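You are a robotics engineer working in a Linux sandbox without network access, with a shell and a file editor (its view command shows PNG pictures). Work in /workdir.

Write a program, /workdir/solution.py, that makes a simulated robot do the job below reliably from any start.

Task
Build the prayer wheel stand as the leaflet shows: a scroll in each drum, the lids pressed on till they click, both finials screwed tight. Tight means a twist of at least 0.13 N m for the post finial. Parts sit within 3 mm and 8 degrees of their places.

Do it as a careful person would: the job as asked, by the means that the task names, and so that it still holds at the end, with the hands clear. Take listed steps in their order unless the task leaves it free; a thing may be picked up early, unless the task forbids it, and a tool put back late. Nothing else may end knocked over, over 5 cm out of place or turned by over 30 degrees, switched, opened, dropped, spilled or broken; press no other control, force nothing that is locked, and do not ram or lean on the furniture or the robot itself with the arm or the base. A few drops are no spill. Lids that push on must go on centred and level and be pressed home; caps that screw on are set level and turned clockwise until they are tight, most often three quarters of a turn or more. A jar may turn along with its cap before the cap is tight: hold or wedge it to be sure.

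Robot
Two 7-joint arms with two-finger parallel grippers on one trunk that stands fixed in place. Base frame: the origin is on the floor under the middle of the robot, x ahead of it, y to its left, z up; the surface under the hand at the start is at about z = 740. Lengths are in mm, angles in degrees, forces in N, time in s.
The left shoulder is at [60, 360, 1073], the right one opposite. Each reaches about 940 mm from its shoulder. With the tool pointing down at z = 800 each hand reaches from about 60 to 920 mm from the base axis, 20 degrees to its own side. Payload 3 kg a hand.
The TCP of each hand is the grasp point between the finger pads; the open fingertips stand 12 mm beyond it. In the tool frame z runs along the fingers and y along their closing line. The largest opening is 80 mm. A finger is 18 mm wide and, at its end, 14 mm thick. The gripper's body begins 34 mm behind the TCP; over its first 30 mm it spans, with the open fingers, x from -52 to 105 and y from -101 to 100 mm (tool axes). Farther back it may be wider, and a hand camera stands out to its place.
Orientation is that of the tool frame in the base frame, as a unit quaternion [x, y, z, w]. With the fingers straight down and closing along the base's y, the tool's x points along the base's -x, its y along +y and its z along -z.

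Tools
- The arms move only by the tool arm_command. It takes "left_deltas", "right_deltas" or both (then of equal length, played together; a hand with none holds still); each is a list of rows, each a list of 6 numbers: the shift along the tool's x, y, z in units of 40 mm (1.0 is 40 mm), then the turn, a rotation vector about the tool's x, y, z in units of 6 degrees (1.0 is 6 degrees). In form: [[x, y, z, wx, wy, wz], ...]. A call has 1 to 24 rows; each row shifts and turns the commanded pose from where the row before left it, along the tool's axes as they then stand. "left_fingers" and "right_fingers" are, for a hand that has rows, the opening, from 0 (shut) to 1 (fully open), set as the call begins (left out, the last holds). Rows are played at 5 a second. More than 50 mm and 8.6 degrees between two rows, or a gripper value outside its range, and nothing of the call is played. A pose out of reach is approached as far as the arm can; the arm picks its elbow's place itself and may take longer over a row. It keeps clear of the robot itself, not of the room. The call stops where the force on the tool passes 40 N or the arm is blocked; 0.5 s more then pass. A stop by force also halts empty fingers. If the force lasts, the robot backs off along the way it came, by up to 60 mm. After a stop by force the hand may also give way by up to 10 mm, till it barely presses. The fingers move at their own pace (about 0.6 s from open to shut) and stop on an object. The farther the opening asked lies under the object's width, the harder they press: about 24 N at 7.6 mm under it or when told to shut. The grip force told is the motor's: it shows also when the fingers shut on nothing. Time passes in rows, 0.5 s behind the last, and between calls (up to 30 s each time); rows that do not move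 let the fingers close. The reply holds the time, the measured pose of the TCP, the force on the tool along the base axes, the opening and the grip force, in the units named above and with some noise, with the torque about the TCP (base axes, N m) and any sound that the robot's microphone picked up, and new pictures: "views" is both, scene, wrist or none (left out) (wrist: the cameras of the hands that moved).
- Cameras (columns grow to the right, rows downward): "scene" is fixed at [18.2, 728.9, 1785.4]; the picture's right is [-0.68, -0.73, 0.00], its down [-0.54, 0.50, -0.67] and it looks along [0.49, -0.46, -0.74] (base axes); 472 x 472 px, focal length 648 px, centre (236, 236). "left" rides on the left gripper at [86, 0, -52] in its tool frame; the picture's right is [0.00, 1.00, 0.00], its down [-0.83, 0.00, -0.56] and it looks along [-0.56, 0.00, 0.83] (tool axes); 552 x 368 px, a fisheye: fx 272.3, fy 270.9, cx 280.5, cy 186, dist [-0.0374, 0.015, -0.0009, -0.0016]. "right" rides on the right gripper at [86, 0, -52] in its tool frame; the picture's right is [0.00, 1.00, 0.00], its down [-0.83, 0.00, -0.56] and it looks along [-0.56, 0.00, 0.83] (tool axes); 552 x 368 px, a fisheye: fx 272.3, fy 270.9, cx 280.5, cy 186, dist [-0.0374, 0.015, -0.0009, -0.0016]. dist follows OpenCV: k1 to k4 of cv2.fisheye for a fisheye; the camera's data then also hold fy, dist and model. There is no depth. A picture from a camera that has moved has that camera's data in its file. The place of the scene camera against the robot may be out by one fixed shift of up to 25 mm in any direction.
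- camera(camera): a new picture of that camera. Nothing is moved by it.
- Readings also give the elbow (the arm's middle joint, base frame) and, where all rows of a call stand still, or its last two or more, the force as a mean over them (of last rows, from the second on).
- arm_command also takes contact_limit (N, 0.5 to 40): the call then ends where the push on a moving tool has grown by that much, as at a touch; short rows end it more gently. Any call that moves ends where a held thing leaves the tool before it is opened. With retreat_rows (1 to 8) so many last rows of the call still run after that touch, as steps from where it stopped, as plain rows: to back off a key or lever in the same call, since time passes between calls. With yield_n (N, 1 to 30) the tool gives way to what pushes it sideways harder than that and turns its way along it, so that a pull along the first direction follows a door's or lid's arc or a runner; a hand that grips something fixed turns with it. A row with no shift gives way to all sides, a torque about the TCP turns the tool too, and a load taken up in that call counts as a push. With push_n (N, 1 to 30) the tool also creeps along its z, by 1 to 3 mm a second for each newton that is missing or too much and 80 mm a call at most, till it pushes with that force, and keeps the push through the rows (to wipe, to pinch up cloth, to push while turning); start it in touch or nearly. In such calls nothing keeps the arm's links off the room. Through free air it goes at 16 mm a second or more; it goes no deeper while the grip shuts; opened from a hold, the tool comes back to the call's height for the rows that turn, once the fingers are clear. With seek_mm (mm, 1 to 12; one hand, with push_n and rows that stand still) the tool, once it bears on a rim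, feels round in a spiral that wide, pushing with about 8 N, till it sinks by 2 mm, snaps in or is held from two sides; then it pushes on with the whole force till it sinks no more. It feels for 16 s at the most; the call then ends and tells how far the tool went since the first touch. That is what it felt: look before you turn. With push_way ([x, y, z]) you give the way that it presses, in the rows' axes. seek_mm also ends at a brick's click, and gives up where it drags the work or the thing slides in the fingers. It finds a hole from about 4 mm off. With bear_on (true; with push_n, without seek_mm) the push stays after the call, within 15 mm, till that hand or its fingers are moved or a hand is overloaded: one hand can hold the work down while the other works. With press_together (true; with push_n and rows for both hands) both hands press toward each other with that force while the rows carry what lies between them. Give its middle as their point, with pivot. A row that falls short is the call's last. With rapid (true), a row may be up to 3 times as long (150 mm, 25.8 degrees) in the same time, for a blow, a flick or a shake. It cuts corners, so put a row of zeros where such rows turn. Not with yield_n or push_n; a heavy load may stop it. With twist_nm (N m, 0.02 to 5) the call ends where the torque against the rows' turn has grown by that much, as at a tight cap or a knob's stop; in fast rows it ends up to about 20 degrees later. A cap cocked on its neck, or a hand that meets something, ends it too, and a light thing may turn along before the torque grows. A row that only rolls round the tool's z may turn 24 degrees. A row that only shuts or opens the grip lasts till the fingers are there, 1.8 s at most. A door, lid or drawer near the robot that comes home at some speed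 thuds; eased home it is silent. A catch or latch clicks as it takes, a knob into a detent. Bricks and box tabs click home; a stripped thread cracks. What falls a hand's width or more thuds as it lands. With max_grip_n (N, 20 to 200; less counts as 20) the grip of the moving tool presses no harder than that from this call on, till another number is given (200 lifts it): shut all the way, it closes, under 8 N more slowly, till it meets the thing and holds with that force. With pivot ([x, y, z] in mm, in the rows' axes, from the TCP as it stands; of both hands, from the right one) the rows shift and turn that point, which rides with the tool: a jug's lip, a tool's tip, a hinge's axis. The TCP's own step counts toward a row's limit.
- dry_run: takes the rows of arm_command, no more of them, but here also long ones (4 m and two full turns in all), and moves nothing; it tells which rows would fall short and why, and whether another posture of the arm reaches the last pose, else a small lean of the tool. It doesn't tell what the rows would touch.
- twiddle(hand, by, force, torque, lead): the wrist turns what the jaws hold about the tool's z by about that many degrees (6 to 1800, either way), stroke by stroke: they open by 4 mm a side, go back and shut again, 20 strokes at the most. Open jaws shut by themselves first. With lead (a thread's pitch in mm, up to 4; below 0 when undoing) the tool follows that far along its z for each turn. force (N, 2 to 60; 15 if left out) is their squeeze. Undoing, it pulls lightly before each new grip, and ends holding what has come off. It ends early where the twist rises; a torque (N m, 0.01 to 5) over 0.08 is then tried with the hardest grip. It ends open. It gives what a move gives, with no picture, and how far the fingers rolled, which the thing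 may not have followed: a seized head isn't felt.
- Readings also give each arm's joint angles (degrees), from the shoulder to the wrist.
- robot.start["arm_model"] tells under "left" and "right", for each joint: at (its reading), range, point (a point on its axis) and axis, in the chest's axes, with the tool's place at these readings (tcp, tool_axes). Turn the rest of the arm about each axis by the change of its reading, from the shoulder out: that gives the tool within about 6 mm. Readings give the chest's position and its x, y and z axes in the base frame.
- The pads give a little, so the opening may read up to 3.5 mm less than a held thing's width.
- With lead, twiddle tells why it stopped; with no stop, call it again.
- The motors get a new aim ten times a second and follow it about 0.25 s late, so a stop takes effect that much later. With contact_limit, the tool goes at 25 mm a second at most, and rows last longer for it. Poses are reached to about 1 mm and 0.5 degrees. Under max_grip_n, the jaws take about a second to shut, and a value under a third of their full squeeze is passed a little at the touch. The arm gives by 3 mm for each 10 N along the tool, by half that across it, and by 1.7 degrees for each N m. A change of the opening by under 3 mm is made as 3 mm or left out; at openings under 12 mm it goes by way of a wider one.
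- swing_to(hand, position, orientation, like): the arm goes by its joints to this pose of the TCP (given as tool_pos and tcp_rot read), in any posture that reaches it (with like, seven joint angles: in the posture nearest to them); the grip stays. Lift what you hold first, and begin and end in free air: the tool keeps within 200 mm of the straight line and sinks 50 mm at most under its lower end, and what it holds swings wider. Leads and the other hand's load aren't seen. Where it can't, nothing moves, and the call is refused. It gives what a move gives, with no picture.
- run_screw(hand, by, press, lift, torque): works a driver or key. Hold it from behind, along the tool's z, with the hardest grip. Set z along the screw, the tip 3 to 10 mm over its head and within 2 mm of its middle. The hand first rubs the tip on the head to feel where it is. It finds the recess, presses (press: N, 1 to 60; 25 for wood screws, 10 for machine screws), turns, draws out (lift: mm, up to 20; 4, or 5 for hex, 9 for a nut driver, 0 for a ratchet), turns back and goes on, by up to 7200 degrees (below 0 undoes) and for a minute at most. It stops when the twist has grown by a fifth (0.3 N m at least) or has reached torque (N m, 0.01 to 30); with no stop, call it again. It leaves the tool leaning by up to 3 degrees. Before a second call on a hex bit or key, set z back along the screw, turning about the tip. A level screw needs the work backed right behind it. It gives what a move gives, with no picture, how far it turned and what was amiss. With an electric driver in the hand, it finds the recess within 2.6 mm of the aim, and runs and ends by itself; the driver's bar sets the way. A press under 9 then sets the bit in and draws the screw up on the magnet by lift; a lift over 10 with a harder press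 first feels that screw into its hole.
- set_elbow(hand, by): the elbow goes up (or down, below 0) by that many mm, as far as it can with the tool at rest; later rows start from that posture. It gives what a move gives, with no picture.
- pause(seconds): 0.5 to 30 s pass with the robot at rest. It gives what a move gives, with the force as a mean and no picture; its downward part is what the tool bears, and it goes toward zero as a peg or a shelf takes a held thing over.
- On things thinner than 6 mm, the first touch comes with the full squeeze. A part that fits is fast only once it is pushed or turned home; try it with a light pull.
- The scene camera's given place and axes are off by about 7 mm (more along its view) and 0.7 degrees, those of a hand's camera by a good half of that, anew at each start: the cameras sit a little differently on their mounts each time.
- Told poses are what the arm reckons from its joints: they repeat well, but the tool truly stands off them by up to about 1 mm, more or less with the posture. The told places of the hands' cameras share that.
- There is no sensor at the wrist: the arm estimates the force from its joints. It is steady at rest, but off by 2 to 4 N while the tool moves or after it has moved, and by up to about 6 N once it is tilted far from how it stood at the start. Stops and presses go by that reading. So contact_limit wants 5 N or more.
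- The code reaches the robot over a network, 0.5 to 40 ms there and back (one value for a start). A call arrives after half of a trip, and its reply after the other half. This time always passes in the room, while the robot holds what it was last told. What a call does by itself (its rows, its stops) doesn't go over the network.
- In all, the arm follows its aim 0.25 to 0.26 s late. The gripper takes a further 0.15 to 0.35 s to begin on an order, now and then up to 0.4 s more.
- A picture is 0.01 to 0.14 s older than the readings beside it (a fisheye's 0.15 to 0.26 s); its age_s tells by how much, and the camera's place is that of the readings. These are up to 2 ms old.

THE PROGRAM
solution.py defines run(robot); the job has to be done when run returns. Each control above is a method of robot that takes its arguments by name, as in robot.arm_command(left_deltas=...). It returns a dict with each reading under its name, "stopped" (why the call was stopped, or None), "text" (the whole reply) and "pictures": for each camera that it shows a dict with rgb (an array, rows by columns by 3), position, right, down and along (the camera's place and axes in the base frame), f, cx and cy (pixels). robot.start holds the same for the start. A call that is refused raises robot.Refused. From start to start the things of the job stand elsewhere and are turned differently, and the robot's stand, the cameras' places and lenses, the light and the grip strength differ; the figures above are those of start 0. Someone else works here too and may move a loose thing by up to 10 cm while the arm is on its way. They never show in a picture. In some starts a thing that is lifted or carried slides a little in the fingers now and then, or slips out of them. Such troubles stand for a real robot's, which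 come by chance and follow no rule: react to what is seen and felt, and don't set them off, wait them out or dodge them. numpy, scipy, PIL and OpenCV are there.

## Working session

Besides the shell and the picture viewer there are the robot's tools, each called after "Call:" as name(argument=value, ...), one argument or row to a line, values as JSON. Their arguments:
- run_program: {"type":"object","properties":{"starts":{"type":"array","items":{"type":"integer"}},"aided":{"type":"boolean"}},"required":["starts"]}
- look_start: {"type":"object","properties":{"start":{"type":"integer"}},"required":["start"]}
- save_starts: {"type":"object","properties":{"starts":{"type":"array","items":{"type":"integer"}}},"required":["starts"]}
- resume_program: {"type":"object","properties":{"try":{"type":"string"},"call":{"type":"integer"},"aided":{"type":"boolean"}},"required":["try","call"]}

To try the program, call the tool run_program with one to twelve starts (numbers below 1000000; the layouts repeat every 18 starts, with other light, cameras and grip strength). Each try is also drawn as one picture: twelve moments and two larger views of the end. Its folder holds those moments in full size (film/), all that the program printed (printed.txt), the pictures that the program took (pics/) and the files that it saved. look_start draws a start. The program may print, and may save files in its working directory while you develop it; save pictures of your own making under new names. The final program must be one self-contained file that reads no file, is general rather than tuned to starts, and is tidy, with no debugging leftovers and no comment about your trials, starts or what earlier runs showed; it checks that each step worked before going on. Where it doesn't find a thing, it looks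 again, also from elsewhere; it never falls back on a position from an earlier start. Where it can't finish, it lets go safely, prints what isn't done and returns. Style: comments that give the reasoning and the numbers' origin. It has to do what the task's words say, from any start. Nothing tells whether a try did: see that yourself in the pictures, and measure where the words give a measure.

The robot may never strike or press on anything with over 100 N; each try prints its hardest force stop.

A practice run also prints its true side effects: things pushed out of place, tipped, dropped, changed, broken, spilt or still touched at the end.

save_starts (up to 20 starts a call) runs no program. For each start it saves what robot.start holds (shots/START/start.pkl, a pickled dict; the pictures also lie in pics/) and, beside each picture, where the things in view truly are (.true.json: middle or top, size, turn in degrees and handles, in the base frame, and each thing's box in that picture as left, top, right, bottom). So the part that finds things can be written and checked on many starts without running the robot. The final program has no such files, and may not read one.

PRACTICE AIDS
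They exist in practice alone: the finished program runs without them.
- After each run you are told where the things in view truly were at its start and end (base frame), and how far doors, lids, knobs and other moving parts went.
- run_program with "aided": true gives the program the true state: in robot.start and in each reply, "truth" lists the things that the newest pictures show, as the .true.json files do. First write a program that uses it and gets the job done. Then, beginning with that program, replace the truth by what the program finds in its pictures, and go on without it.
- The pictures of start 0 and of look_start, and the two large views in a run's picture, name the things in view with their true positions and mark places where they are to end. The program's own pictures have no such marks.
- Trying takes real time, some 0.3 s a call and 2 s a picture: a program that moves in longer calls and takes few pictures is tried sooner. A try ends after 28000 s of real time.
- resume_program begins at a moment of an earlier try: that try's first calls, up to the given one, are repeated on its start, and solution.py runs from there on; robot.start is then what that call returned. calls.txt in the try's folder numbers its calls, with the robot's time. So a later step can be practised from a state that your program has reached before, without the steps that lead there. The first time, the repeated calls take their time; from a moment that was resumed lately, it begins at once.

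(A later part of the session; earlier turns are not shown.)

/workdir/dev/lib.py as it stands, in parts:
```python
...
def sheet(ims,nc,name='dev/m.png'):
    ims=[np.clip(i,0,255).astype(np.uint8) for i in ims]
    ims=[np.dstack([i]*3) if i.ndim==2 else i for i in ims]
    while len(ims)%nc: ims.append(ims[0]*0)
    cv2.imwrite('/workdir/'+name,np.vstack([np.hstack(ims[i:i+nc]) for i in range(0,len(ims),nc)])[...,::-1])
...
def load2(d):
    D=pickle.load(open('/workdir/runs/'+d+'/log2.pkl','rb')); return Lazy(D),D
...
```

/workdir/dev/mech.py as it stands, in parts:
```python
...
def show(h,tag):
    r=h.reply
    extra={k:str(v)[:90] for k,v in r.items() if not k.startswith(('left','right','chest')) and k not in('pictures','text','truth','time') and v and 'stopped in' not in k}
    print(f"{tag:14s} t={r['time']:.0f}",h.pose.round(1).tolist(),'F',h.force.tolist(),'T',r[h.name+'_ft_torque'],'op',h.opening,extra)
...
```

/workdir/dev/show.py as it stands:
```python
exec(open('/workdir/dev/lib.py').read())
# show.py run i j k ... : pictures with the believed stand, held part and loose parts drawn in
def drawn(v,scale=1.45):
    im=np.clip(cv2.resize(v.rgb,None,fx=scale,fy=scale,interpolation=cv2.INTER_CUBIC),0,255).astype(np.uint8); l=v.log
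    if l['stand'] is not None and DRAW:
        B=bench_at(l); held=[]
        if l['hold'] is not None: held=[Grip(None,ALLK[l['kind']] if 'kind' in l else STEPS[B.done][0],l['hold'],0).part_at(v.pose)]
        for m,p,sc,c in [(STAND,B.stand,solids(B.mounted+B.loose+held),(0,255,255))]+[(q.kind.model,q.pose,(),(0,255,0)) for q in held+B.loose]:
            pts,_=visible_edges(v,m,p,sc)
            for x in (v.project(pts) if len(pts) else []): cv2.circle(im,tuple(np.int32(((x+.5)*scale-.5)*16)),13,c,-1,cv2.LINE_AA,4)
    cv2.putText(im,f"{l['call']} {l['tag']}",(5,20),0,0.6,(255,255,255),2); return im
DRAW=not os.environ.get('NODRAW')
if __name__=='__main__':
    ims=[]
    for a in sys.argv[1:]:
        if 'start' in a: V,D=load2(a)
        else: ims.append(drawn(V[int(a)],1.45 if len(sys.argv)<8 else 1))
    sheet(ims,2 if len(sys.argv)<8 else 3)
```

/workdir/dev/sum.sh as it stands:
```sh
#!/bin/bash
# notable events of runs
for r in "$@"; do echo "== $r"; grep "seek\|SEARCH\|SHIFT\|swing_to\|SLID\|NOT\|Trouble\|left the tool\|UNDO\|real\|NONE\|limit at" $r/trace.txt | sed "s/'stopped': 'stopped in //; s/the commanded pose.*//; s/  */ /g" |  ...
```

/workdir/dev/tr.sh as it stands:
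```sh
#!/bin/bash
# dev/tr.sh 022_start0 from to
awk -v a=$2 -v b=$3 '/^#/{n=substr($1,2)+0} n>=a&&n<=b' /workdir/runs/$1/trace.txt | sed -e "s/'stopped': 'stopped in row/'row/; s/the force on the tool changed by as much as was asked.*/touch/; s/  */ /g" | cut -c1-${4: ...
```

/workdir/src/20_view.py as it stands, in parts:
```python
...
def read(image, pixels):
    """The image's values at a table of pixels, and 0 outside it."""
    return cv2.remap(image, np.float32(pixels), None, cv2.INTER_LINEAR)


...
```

```bash
cd /workdir && cp -r src bak/src_025 && dev/sum.sh runs/025*
```

```text
== runs/025_start18
#79 swing_to {'hand': 'left', 'position': [600.0, 600.0, 980.0], 'like': [-24, 15, 0, 117, 0, 48, -24], 'orientation': [0.0, 1.0, 0.0, 0.0]} [600.3 599.7 979.3] F [-1.5 -
#412 real 1944 s; pics 97
== runs/025_start19
#113 measure pic 34 NONE share 0.13 cov 0.16 d [-5.4 -6.0 0.0 0.0] true-est [85.0 -31.7 -0.5]
#114 SEARCH [551.4 554.8 765.5]
#120 NOT TAKEN op 79.4 miss [0.2 0.1 95.3 112.1] j [-10 14 -11 132 5 34 67]
#413 arm_command {'push_n': 6, 'seek_mm': 4} [699.3 376.1 879.7] F [0.1 0.8 -0.1] op 24.0 {row 6 (left hand): it sank and bears again, or is held from two sides; 
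#467 real 2169 s; pics 105
== runs/025_start22
#60 swing_to {'hand': 'left', 'position': [600.0, 600.0, 980.0], 'like': [-24, 15, 0, 117, 0, 48, -24], 'orientation': [0.0, 1.0, 0.0, 0.0]} [600.3 600.7 979.8] F [0.4 0.
#359 swing_to {'hand': 'right', 'position': [600.0, -600.0, 980.0], 'like': [-24, 15, 0, 117, 0, 48, -24], 'orientation': [0.0, 1.0, 0.0, 0.0]} [600.5 -599.4 979.9] F [-1
#444 real 2061 s; pics 99
== runs/025_start24
#60 measure pic 23 NONE share 0.08 cov 0.00 d [7.1 -5.7 0.0 0.0] true-est [78.4 -11.0 -0.8]
#61 SEARCH [487.5 -213.3 744.8]
#68 NOT TAKEN op 79.5 miss [0.2 -0.5 126.7 111.9] j [66 43 -16 85 14 54 63]
#245 swing_to {'hand': 'left', 'position': [600.0, 600.0, 980.0], 'like': [-24, 15, 0, 117, 0, 48, -24], 'orientation': [0.0, 1.0, 0.0, 0.0]} [599.7 600.1 979.9] F [2.1 2
#312 >> Trouble with the lid: the lid does not go over its pin.
#477 held true-est [-1.1 -2.1 -0.2] SLID [1.1 0.2 0.1 0.0 4.1 0.0]
#496 real 2011 s; pics 128
== runs/025_start25
#38 SHIFT BASE [-0.0 110.0 0.0]
#60 swing_to {'hand': 'left', 'position': [600.0, 600.0, 980.0], 'like': [-24, 15, 0, 117, 0, 48, -24], 'orientation': [0.0, 1.0, 0.0, 0.0]} [599.6 600.4 980.0] F [-1.5 0
#132 swing_to {'hand': 'left', 'position': [600.0, 600.0, 980.0], 'like': [-24, 15, 0, 117, 0, 48, -24], 'orientation': [0.0, 1.0, 0.0, 0.0]} [600.4 600.0 980.0] F [0.8 1
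#316 SEARCH [850.6 2.6 753.1]
#323 NOT TAKEN op 80.1 miss [-92.9 41.5 146.1 238.3] j [30 51 -9 66 8 64 67]
#407 swing_to {'hand': 'left', 'position': [600.0, 600.0, 980.0], 'like': [-24, 15, 0, 117, 0, 48, -24], 'orientation': [0.0, 1.0, 0.0, 0.0]} [600.4 600.1 979.8] F [-1.2 
#475 held true-est [0.4 -0.2 0.4] SLID [0.6 -0.0 -0.1 0.0 2.7 0.0]
#501 swing_to {'hand': 'right', 'position': [600.0, -600.0, 980.0], 'like': [-24, 15, 0, 117, 0, 48, -24], 'orientation': [0.0, 1.0, 0.0, 0.0]} [600.1 -599.6 980.2] F [2.
#527 measure pic 122 NONE share 0.38 cov 0.88 d [1.5 -8.5 0.0 8.2] true-est [8.2 6.5 -0.1]
#528 SEARCH [665.4 458.4 753.1]
#535 NOT TAKEN op 80.1 miss [-1.9 1.6 122.9 -111.3] j [-6 26 -3 113 2 41 -151]
#574 real 2181 s; pics 132
== runs/025_start26
#92 swing_to {'hand': 'left', 'position': [600.0, 600.0, 980.0], 'like': [-24, 15, 0, 117, 0, 48, -24], 'orientation': [0.0, 1.0, 0.0, 0.0]} [599.6 599.9 980.4] F [-0.5 1
#117 held true-est [-0.6 -1.3 -1.7] SLID [-0.9 -0.1 -2.4 0.0 -3.6 0.0]
#120 held true-est [-0.5 -1.1 -1.9] SLID [-0.2 0.5 -2.4 0.0 -0.4 0.0]
#154 held true-est [-0.7 0.1 -0.8] SLID [0.1 -0.2 -2.8 0.0 0.1 0.0]
#210 arm_command {} [753.5 214.8 897.5] F [-0.2 2.7 1.2] op 0.0 {row 6 (left hand): the held thing left the tool; 
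#210 >> Trouble with the scroll: the left hand was stopped: stopped in row 6 (left hand): the held thing left the tool; 
#403 swing_to {'hand': 'left', 'position': [600.0, 600.0, 980.0], 'like': [-24, 15, 0, 117, 0, 48, -24], 'orientation': [0.0, 1.0, 0.0, 0.0]} [599.8 599.9 979.6] F [0.5 0
#460 swing_to {'hand': 'right', 'position': [600.0, -600.0, 980.0], 'like': [-24, 15, 0, 117, 0, 48, -24], 'orientation': [0.0, 1.0, 0.0, 0.0]} [600.4 -600.0 980.4] F [-3
#477 arm_command {'push_n': 6, 'seek_mm': 4} [702.4 69.8 881.0] F [2.5 5.0 5.9] op 24.0 {'the left tool went since the first touch': '[1.4, -3.0, -0.2]'}
#490 real 2097 s; pics 119
```

```bash
cd /workdir && dev/tr.sh 025_start24 290 385 190; echo; dev/tr.sh 025_start25 305 345 190
```

```text
#291 held true-est [-0.2 -0.3 -1.1] 
 (locate_stand share 0.59 d[0.2 0.7 0.0 -0.2 0.0] pic 80)
 (locate_stand share 0.59 d[0.2 0.7 0.0 -0.2 0.0] pic 80)
#291 stand [651.75 151.03 740.31 -90.22] change [0.2 0.7 0.0 -0.2] [[650.0, 150.0, 805.0]]
 (watch_grip share 0.84 d[-0.0 0.7 0.3 0.0 1.5] pic 81)
#294 held true-est [-0.7 -0.9 -1.3] 
 (locate_stand share 0.56 d[-0.6 -0.1 0.0 0.2 0.0] pic 81)
 (locate_stand share 0.55 d[-0.6 -0.1 0.0 0.2 0.0] pic 81)
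#294 stand [651.12 150.89 740.31 -90.03] change [-0.6 -0.1 0.0 0.2] [[650.0, 150.0, 805.0]]
#296 arm_command {'contact_limit': 7} [651.8 80.0 848.6] F [-1.4 0.0 2.6] op 18.2 {'row 9 (right hand): touch
 (watch_grip share 0.77 d[0.3 0.1 0.3 0.0 0.2] pic 82)
#299 held true-est [-0.2 -1.4 -1.2] 
 (locate_stand share 0.56 d[0.9 0.2 0.0 -0.1 0.0] pic 82)
 (locate_stand share 0.54 d[1.2 0.2 0.0 -0.3 0.0] pic 82)
#299 stand [652.03 151.04 740.31 -90.16] change [0.9 0.2 0.0 -0.1] [[650.0, 150.0, 805.0]]
 (watch_grip share 0.84 d[-0.1 0.7 -0.2 0.0 1.4] pic 83)
#302 held true-est [-0.4 -1.3 -1.1] 
 (locate_stand share 0.54 d[-0.9 -0.2 0.0 0.2 0.0] pic 83)
 (locate_stand share 0.53 d[-0.9 -0.3 0.0 0.2 0.0] pic 83)
#302 stand [651.11 150.79 740.31 -89.99] change [-0.9 -0.2 0.0 0.2] [[650.0, 150.0, 805.0]]
#304 arm_command {'contact_limit': 7} [651.9 79.6 848.5] F [-0.8 0.2 3.3] op 18.2 {'row 10 (right hand): touch
 (watch_grip share 0.80 d[0.3 0.3 0.1 0.0 0.7] pic 84)
#307 held true-est [-0.2 -0.3 -0.5] 
 (locate_stand share 0.57 d[0.7 0.2 0.0 -0.3 0.0] pic 84)
 (locate_stand share 0.56 d[0.7 0.2 0.0 -0.3 0.0] pic 84)
#307 stand [651.78 151.01 740.31 -90.27] change [0.7 0.2 0.0 -0.3] [[650.0, 150.0, 805.0]]
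 (watch_grip share 0.88 d[0.3 0.7 0.1 0.0 1.5] pic 85)
#310 held true-est [0.2 -1.1 -0.8] 
 (locate_stand share 0.54 d[-0.7 -0.1 0.0 0.3 0.0] pic 85)
 (locate_stand share 0.54 d[-0.7 -0.1 0.0 0.3 0.0] pic 85)
#310 stand [651.06 150.89 740.31 -90.01] change [-0.7 -0.1 0.0 0.3] [[650.0, 150.0, 805.0]]
#312 arm_command {'contact_limit': 7} [652.2 79.4 848.3] F [-1.3 -0.8 2.8] op 18.2 {'row 9 (right hand): touch
#312 >> Trouble with the lid: the lid does not go over its pin.
#317 set down [650.7 -109.7 767.0 60.0 -0.2 -0.3] as [650.2 -109.7 740.3 60.3 -0.0]
#357 survey: table 740.31 stand [650.8 151.4 740.3 -90.0] leaf [837.0 87.8 1.0 -0.1] missing [] mounts ['[-0.57 -1.49 0.63 0.27 -0.16 -0.56]', '[2.24 1.81 1.18 -0.53 0.12 -0.31]']
#357 take lid [650.6 -110.1 740.3 0.0 0.0] left [-75 0] t 606
#361 measure pic 104 ok share 0.83 cov 1.00 d [-0.9 0.8 0.0 0.0] true-est [0.3 -1.7 0.2]
#364 taken op 18.2 miss [0.5 0.1 -0.9 0.1] j [35 61 4 68 -5 50 -34]
#365 hold [0.2 0.8 -26.8 0.0 -0.3 0.2] change [0.4 0.8 -0.7 0.0 0.0 0.0]
 (watch_grip share 0.72 d[-0.2 -0.7 -0.3 0.0 1.5] pic 106)
#368 held true-est [-0.5 -0.9 0.5] 
 (locate_stand share 0.57 d[-0.6 0.7 0.0 -0.2 0.0] pic 106)
 (locate_stand share 0.63 d[-0.4 1.6 0.0 -0.4 0.0] pic 106)
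#368 stand [650.25 152.08 740.31 -90.16] change [-0.6 0.7 0.0 -0.2] [[650.0, 150.0, 805.0]]
 (watch_grip share 0.74 d[-0.3 -0.6 -0.6 0.0 1.3] pic 107)
#371 held true-est [-0.5 -0.6 0.8] 
 (locate_stand share 0.50 d[0.3 0.9 0.0 -0.1 0.0] pic 107)
 (locate_stand share 0.52 d[0.4 0.9 0.0 -0.1 0.0] pic 107)
#371 stand [650.59 152.97 740.31 -90.27] change [0.3 0.9 0.0 -0.1] [[650.0, 150.0, 805.0]]
#373 arm_command {'contact_limit': 7} [650.1 81.1 843.6] F [2.5 -0.1 3.4] op 18.2 {'row 9 (left hand): touch
#373 threaded: off seat [0.6 -0.3 0.5 -0.2] F [2.5, -0.1, 3.4]
#374 arm_command {'push_n': 12} [650.4 80.9 843.3] F [2.0 0.5 11.6] op 18.2 {}
#375 arm_command {'push_n': 18} [650.9 80.1 841.8] F [0.7 1.4 16.6] op 18.2 {'heard': 'snap'}
 (locate_stand share 0.59 d[-0.2 -1.7 0.0 0.3 0.0] pic 108)
 (locate_stand share 0.60 d[-0.2 -1.7 0.0 0.3 0.0] pic 108)
#380 stand [650.43 151.31 740.31 -90.01] change [-0.2 -1.7 0.0 0.3] [[650.0, 150.0, 805.0]]
#380 measure pic 108 ok share 0.92 cov 0.82 d [-0.3 0.5 -1.2 0.0] true-est [-0.1 -0.8 1.4]
#380 seated
#380 >> Mounted the lid.
#380 take beam [513.8 181.2 740.3 -91.9 0.0] left [-92 -10] 136 t 654
#383 measure pic 109 ok share 0.95 cov 1.00 d [-0.2 -0.3 0.0 0.0] true-est [-0.6 -0.8 -0.3]

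#305 threaded: off seat [-0.0 -0.5 21.4 0.0] F [-0.6, 0.9, -1.1]
 (locate_stand share 0.74 d[-0.6 0.2 0.0 -0.1 0.0] pic 81)
 (locate_stand share 0.73 d[-0.6 0.2 0.0 -0.1 0.0] pic 81)
#309 stand [749.75 210.45 740.15 -89.98] change [-0.6 0.2 0.0 -0.1] [[750.0, 210.0, 805.0]]
#309 measure pic 81 ok share 1.00 cov 0.94 d [0.1 -1.1 -0.7 0.0] true-est [0.1 -0.4 0.5]
#309 seated
#309 >> Mounted the scroll.
#309 take finial [847.3 21.5 753.1 97.7 90.0] left [-192 -40] t 593
#313 measure pic 82 ok share 0.78 cov 1.00 d [1.5 -0.9 0.0 -1.7] true-est [0.4 0.4 -0.1]
#316 SEARCH [850.6 2.6 753.1]
#323 near: [('finial', '[849 21 753 96 90 0]')] missing []
#323 NOT TAKEN op 80.1 miss [-92.9 41.5 146.1 238.3] j [30 51 -9 66 8 64 67]
#323 take scroll [689.9 559.8 740.1 -30.2 0.0] left [-20 0] t 627
#326 measure pic 86 ok share 0.88 cov 1.00 d [-0.9 0.4 0.0 0.0] true-est [1.0 -0.2 -0.1]
#329 taken op 39.5 miss [-0.8 0.2 0.8 0.0] j [-14 44 -4 100 4 36 -41]
#330 hold [0.5 0.4 -38.0 0.0 -0.0 0.2] change [-0.3 0.4 -0.2 0.0 0.0 0.0]
 (watch_grip share 0.77 d[-0.0 0.1 0.1 0.0 -0.2] pic 88)
#333 held true-est [-0.5 -0.7 -0.2] 
 (locate_stand share 0.74 d[1.8 -0.6 0.0 -0.2 0.0] pic 88)
 (locate_stand share 0.75 d[1.8 -0.6 0.0 -0.1 0.0] pic 88)
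#333 stand [751.57 209.83 740.15 -90.13] change [1.8 -0.6 0.0 -0.2] [[751.0, 210.0, 805.0]]
 (watch_grip share 0.79 d[-0.4 1.1 -0.4 0.0 -1.7] pic 89)
#336 held true-est [-0.6 -1.0 0.4] 
 (locate_stand share 0.67 d[-0.6 0.0 0.0 0.2 0.0] pic 89)
 (locate_stand share 0.67 d[-0.5 0.0 0.0 0.2 0.0] pic 89)
#336 stand [751.01 209.87 740.15 -89.88] change [-0.6 0.0 0.0 0.2] [[751.0, 210.0, 805.0]]
#338 threaded: off seat [-0.3 -0.1 20.5 0.0] F [-1.3, 1.2, -0.7]
 (locate_stand share 0.75 d[-0.7 0.1 0.0 0.1 0.0] pic 90)
 (locate_stand share 0.75 d[-0.7 0.1 0.0 0.1 0.0] pic 90)
#342 stand [750.29 210.01 740.15 -89.77] change [-0.7 0.1 0.0 0.1] [[751.0, 210.0, 805.0]]
#342 measure pic 90 ok share 1.00 cov 0.92 d [-0.3 -0.6 -0.8 0.0] true-est [0.8 -0.4 0.7]
#342 seated
#342 >> Mounted the scroll.
#342 take finial [848.6 21.0 753.1 96.0 90.0] left [-189 -40] t 667
```

```bash
cd /workdir && dev/tr.sh 025_start26 105 160 170 | grep -v "(locate\|  stand"; echo; dev/tr.sh 025_start26 196 262 170; echo; dev/tr.sh 025_start26 462 490 200
```

```text
#110 measure pic 30 ok share 1.00 cov 1.00 d [1.0 0.3 0.0 0.0] true-est [-0.3 -1.4 -1.6]
#113 taken op 20.4 miss [0.7 0.5 0.4 0.1] j [20 64 14 67 -17 51 -17]
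#114 hold [0.3 0.2 -13.8 0.0 0.1 -0.2] change [0.3 0.2 0.0 0.0 0.0 0.0]
 (watch_grip share 0.91 d[-0.1 0.9 -2.4 0.0 -3.6] pic 32)
#117 held true-est [-0.6 -1.3 -1.7] SLID [-0.9 -0.1 -2.4 0.0 -3.6 0.0]
#117 stand [699.42 200.80 741.15 -89.71] change [-1.2 0.5 0.0 0.2] [[700.0, 200.0, 805.0]]
 (watch_grip share 0.92 d[0.6 0.1 -2.4 0.0 -0.4] pic 33)
#120 held true-est [-0.5 -1.1 -1.9] SLID [-0.2 0.5 -2.4 0.0 -0.4 0.0]
#120 stand [700.68 200.30 741.15 -90.11] change [1.3 -0.5 0.0 -0.4] [[700.0, 200.0, 805.0]]
#122 threaded: off seat [0.1 -0.1 48.6 0.3] F [-2.4, 3.5, 1.3]
#126 stand [700.41 200.56 741.15 -89.95] change [-0.3 0.3 0.0 0.2] [[700.0, 200.0, 805.0]]
#126 measure pic 34 ok share 0.96 cov 0.92 d [-1.1 0.1 0.4 0.0] true-est [-0.4 -0.7 -2.0]
#126 seated
#126 >> Mounted the ring.
#126 take blue drum [603.5 316.7 741.1 0.0 0.0] left [-45 0] t 231
#128 measure pic 35 ok share 0.77 cov 1.00 d [0.1 0.2 0.0 0.0] true-est [-0.6 -0.9 -1.1]
#131 taken op 51.6 miss [0.6 0.1 0.3 -0.3] j [-7 30 11 127 -12 25 -32]
#132 hold [-0.1 0.6 -46.0 0.0 -0.1 0.2] change [0.2 0.6 -0.7 0.0 0.0 0.0]
 (watch_grip share 0.73 d[0.3 -0.2 0.2 0.0 0.2] pic 37)
#135 held true-est [-0.6 0.2 -0.9] 
#135 stand [700.53 200.41 741.15 -89.97] change [0.1 -0.2 0.0 -0.0] [[700.0, 200.0, 805.0]]
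 (watch_grip share 0.79 d[0.1 -0.2 -0.2 0.0 0.3] pic 38)
#138 held true-est [0.0 -0.1 -0.2] 
#138 stand [700.65 200.61 741.15 -89.94] change [0.1 0.2 0.0 0.0] [[700.0, 200.0, 805.0]]
#140 threaded: off seat [0.1 -0.7 10.6 -0.1] F [-1.5, 2.8, -0.2]
#144 stand [700.51 200.73 741.15 -89.95] change [-0.1 0.1 0.0 -0.0] [[700.0, 200.0, 805.0]]
#144 measure pic 39 ok share 0.76 cov 0.96 d [0.4 -0.2 -0.9 0.0] true-est [-0.9 -0.5 -0.2]
#144 seated
#144 >> Mounted the blue drum.
#144 take red drum [591.5 672.4 741.1 0.0 0.0] left [-10 0] t 261
#147 measure pic 40 ok share 0.77 cov 0.95 d [-0.0 0.9 0.0 0.0] true-est [0.5 -1.3 -1.1]
#150 taken op 52.1 miss [0.3 -0.6 -0.7 0.0] j [-30 37 -0 111 0 32 -40]
#151 hold [0.3 0.5 -45.0 0.0 0.1 -0.1] change [0.6 0.5 -0.7 0.0 0.0 0.0]
 (watch_grip share 0.76 d[-0.2 -0.1 -2.8 0.0 0.1] pic 42)
#154 held true-est [-0.7 0.1 -0.8] SLID [0.1 -0.2 -2.8 0.0 0.1 0.0]
#154 stand [700.44 199.64 741.15 -90.19] change [-0.1 -1.1 0.0 -0.2] [[700.0, 200.0, 805.0]]
 (watch_grip share 0.74 d[0.2 0.1 0.0 0.0 -0.1] pic 43)
#157 held true-est [-1.1 -0.1 -0.6] 
#157 stand [700.61 199.60 741.15 -90.03] change [0.2 -0.0 0.0 0.2] [[700.0, 200.0, 805.0]]
#159 threaded: off seat [0.5 0.0 9.2 0.2] F [-0.6, 1.7, 0.2]

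#197 threaded: off seat [-0.0 0.5 21.0 0.2] F [1.2, 1.5, 1.5]
 (locate_stand share 0.76 d[0.2 -0.1 0.0 0.1 0.0] pic 54)
 (locate_stand share 0.75 d[0.2 -0.1 0.0 0.1 0.0] pic 54)
#201 stand [700.65 200.49 741.15 -89.90] change [0.2 -0.1 0.0 0.1] [[700.0, 200.0, 805.0]]
#201 measure pic 54 ok share 1.00 cov 0.96 d [0.3 0.8 -1.5 0.0] true-est [-0.8 -1.3 0.3]
#201 seated
#201 >> Mounted the scroll.
#201 take scroll [825.0 224.3 741.1 0.0 0.0] left [-190 0] t 359
#204 measure pic 55 ok share 0.82 cov 1.00 d [0.9 -0.5 0.0 0.0] true-est [-0.9 0.3 -1.1]
#207 taken op 39.1 miss [0.3 -0.6 -0.0 0.0] j [-5 70 28 55 -31 61 -169]
#208 hold [0.6 0.2 -37.3 0.0 0.0 0.0] change [0.2 0.2 -0.3 0.0 0.0 0.0]
#210 arm_command {} [753.5 214.8 897.5] F [-0.2 2.7 1.2] op 0.0 {'row 6 (left hand): the held thing left the tool; the commanded pose is now the measured one', 'heard': '
#210 >> Trouble with the scroll: the left hand was stopped: stopped in row 6 (left hand): the held thing left the tool; the commanded pose is now the measured one.
#250 survey: table 741.15 stand [700.4 200.3 741.1 -89.9] leaf [927.4 184.5 1.0 0.2] missing [] mounts ['[1.33 -2.77 -5.62 -0.78 0.70 0.42]', '[-0.79 -0.42 7.81 -0.07 0.0
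#250 take scroll [750.7 639.8 741.1 0.0 0.0] left [-20 0] t 448
#252 measure pic 75 ok share 0.89 cov 1.00 d [0.0 0.7 0.0 0.0] true-est [0.3 -1.5 -1.1]
#255 taken op 37.7 miss [0.1 0.2 -0.3 -0.0] j [-15 58 -10 72 11 50 -48]
#256 hold [-0.1 0.3 -37.2 0.0 -0.1 -0.0] change [-0.0 0.3 -0.6 0.0 0.0 0.0]
 (watch_grip share 0.80 d[0.0 -0.1 0.1 0.0 0.1] pic 77)
#259 held true-est [-0.7 -1.1 -0.8] 
 (locate_stand share 0.62 d[0.5 -0.2 0.0 -0.1 0.0] pic 77)
 (locate_stand share 0.62 d[0.5 -0.2 0.0 -0.1 0.0] pic 77)
#259 stand [700.90 200.01 741.15 -90.01] change [0.5 -0.2 0.0 -0.1] [[700.0, 200.0, 805.0]]
 (watch_grip share 0.74 d[0.1 0.2 0.2 0.0 -0.2] pic 78)
#262 held true-est [-0.6 -0.6 -0.6] 
 (locate_stand share 0.61 d[0.0 0.0 0.0 0.1 0.0] pic 78)
 (locate_stand share 0.61 d[-0.0 0.0 0.0 0.1 0.0] pic 78)
#262 stand [700.91 200.05 741.15 -89.87] change [0.0 0.0 0.0 0.1] [[700.0, 200.0, 805.0]]

#464 measure pic 114 ok share 0.91 cov 0.95 d [0.8 1.4 0.0 0.0] true-est [-0.8 -1.3 -1.1]
#467 taken op 25.2 miss [1.1 -0.9 0.6 0.1] j [24 63 13 68 -16 51 -25]
#468 hold [-0.3 0.3 -15.8 0.0 0.0 0.0] change [1.0 0.3 -0.7 0.0 0.0 0.0]
 (watch_grip share 0.84 d[0.3 -0.7 -0.1 0.0 2.7] pic 116)
#471 held true-est [-0.4 0.4 -0.2] 
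 (locate_stand share 0.67 d[-0.1 -0.5 0.0 -0.1 0.0] pic 116)
 (locate_stand share 0.67 d[-0.1 -0.4 0.0 -0.1 0.0] pic 116)
#471 stand [701.86 199.99 741.15 -90.60] change [-0.1 -0.5 0.0 -0.1] [[700.0, 200.0, 805.0]]
 (watch_grip share 0.85 d[-0.1 -0.8 0.8 0.0 2.8] pic 117)
#474 held true-est [-0.9 -0.2 -0.4] 
 (locate_stand share 0.54 d[1.2 -1.6 0.0 -0.0 0.0] pic 117)
 (locate_stand share 0.60 d[1.8 -0.6 0.0 -0.6 0.0] pic 117)
#474 stand [703.09 198.44 741.15 -90.62] change [1.2 -1.6 0.0 -0.0] [[700.0, 200.0, 805.0]]
#476 arm_command {'contact_limit': 7} [702.0 73.5 884.9] F [-0.5 -0.1 1.1] op 24.5 {'row 3 (left hand): touch
#477 arm_command {'push_n': 6, 'seek_mm': 4} [702.4 69.8 881.0] F [2.5 5.0 5.9] op 24.0 {'the left tool went since the first touch': '[1.4, -3.0, -0.2]'}
#478 arm_command {'contact_limit': 7} [702.5 69.8 881.0] F [-1.7 1.4 0.8] op 24.0 {'row 2 (left hand): touch
#478 threaded: off seat [1.1 -3.4 4.4 -1.0] F [-1.7, 1.4, 0.8]
#479 twiddle {'hand': 'left', 'by': 1080, 'force': 20, 'torque': 0.17, 'lead': 1.0} [703.9 71.3 877.7] F [-2.4 1.3 -0.1] op 38.4 {'fingers rolled': '1050.0', 'strokes': '7'}
#480 twiddle {'hand': 'left', 'by': 1080, 'force': 20, 'torque': 0.17, 'lead': 1.0} [703.6 71.3 875.1] F [0.8 1.0 3.4] op 38.4 {'fingers rolled': '890.0', 'strokes': '6'}
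#481 twiddle {'hand': 'left', 'by': 1080, 'force': 20, 'torque': 0.17, 'lead': 1.0} [703.0 71.0 874.3] F [0.9 1.5 2.9] op 38.4 {'stopped': 'the twist at the wrist rose to the torque asked for', 'finge
#482 twiddle {'hand': 'left', 'by': 40, 'force': 20, 'torque': 0.22, 'lead': 1.0} [703.2 70.6 874.5] F [1.3 2.5 2.3] op 38.4 {'stopped': 'the twist at the wrist rose to the torque asked for', 'fingers
 (locate_stand share 0.71 d[1.7 -2.8 0.0 0.8 0.0] pic 118)
 (locate_stand share 0.71 d[1.8 -2.8 0.0 0.8 0.0] pic 118)
#486 stand [704.84 195.60 741.15 -89.79] change [1.7 -2.8 0.0 0.8] [[702.0, 196.0, 805.0]]
#486 measure pic 118 ok share 0.80 cov 0.99 d [-1.6 0.6 -1.2 0.0] true-est [-0.7 -0.2 0.3]
#486 seated
#486 >> Mounted the finial.
#490 >> The stand is built.
#490 real 2097 s; pics 119
```

```bash
cd /workdir && dev/tr.sh 025_start26 262 300 170 | grep "take\|measure"; dev/tr.sh 025_start25 342 352 170 | grep "take\|set down"; sed -n '314,318p' runs/025_start25/calls.txt | cut -c1-300; cat > dev/t36.py <<'E'
exec(open('/workdir/dev/show.py').read().split("if __name__")[0])
V,D=load2('025_start26'); DRAW=False
ims=[drawn(V[i],1.4) for i in (57,66,79)]
v=V[79]; m=v.colours
im=np.dstack([m['copper']*255+m['white']*255+m['gold']*255,m['gold']*220+m['white']*255+m['wood']*60,m['white']*255+m['lacquer']*200])
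ims.append(cv2.resize(im,None,fx=1.4,fy=1.4,interpolation=cv2.INTER_NEAREST))
sheet(ims,2)
E
python3 dev/t36.py
```

```text
#268 measure pic 79 ok share 0.99 cov 0.96 d [1.7 -1.0 -1.5 0.0] true-est [-1.0 -0.3 0.3]
#268 take scroll [775.4 216.7 741.1 0.0 0.0] left [-10 -10] t 488
#270 measure pic 80 ok share 0.85 cov 1.00 d [0.7 0.2 0.0 0.0] true-est [-0.1 -0.9 -1.1]
#273 taken op 38.4 miss [0.4 -0.2 0.5 -0.0] j [15 62 -7 63 7 66 -2]
#278 take scroll [800.6 169.6 741.1 -180.4 0.0] left [-160 0] t 508
#281 measure pic 81 ok share 0.86 cov 1.00 d [-0.2 0.3 0.0 0.0] true-est [-0.4 0.1 -1.1]
#284 taken op 38.6 miss [-0.1 -0.2 0.5 0.3] j [3 64 18 64 -19 55 -137]
#298 measure pic 85 ok share 1.00 cov 0.92 d [0.8 -1.0 -2.1 0.0] true-est [-1.4 -0.7 1.0]
#298 take lid [557.4 -81.0 741.1 0.0 0.0] left [-80 0] t 539
#342 take finial [848.6 21.0 753.1 96.0 90.0] left [-189 -40] t 667
#350 taken op 37.1 miss [0.6 -0.2 -0.1 0.2] j [24 78 -1 51 -34 14 -134]
314 607.6 s arm_command
315 610.2 s arm_command
316 612.1 s arm_command
317 613.3 s arm_command
318 616.2 s arm_command
```

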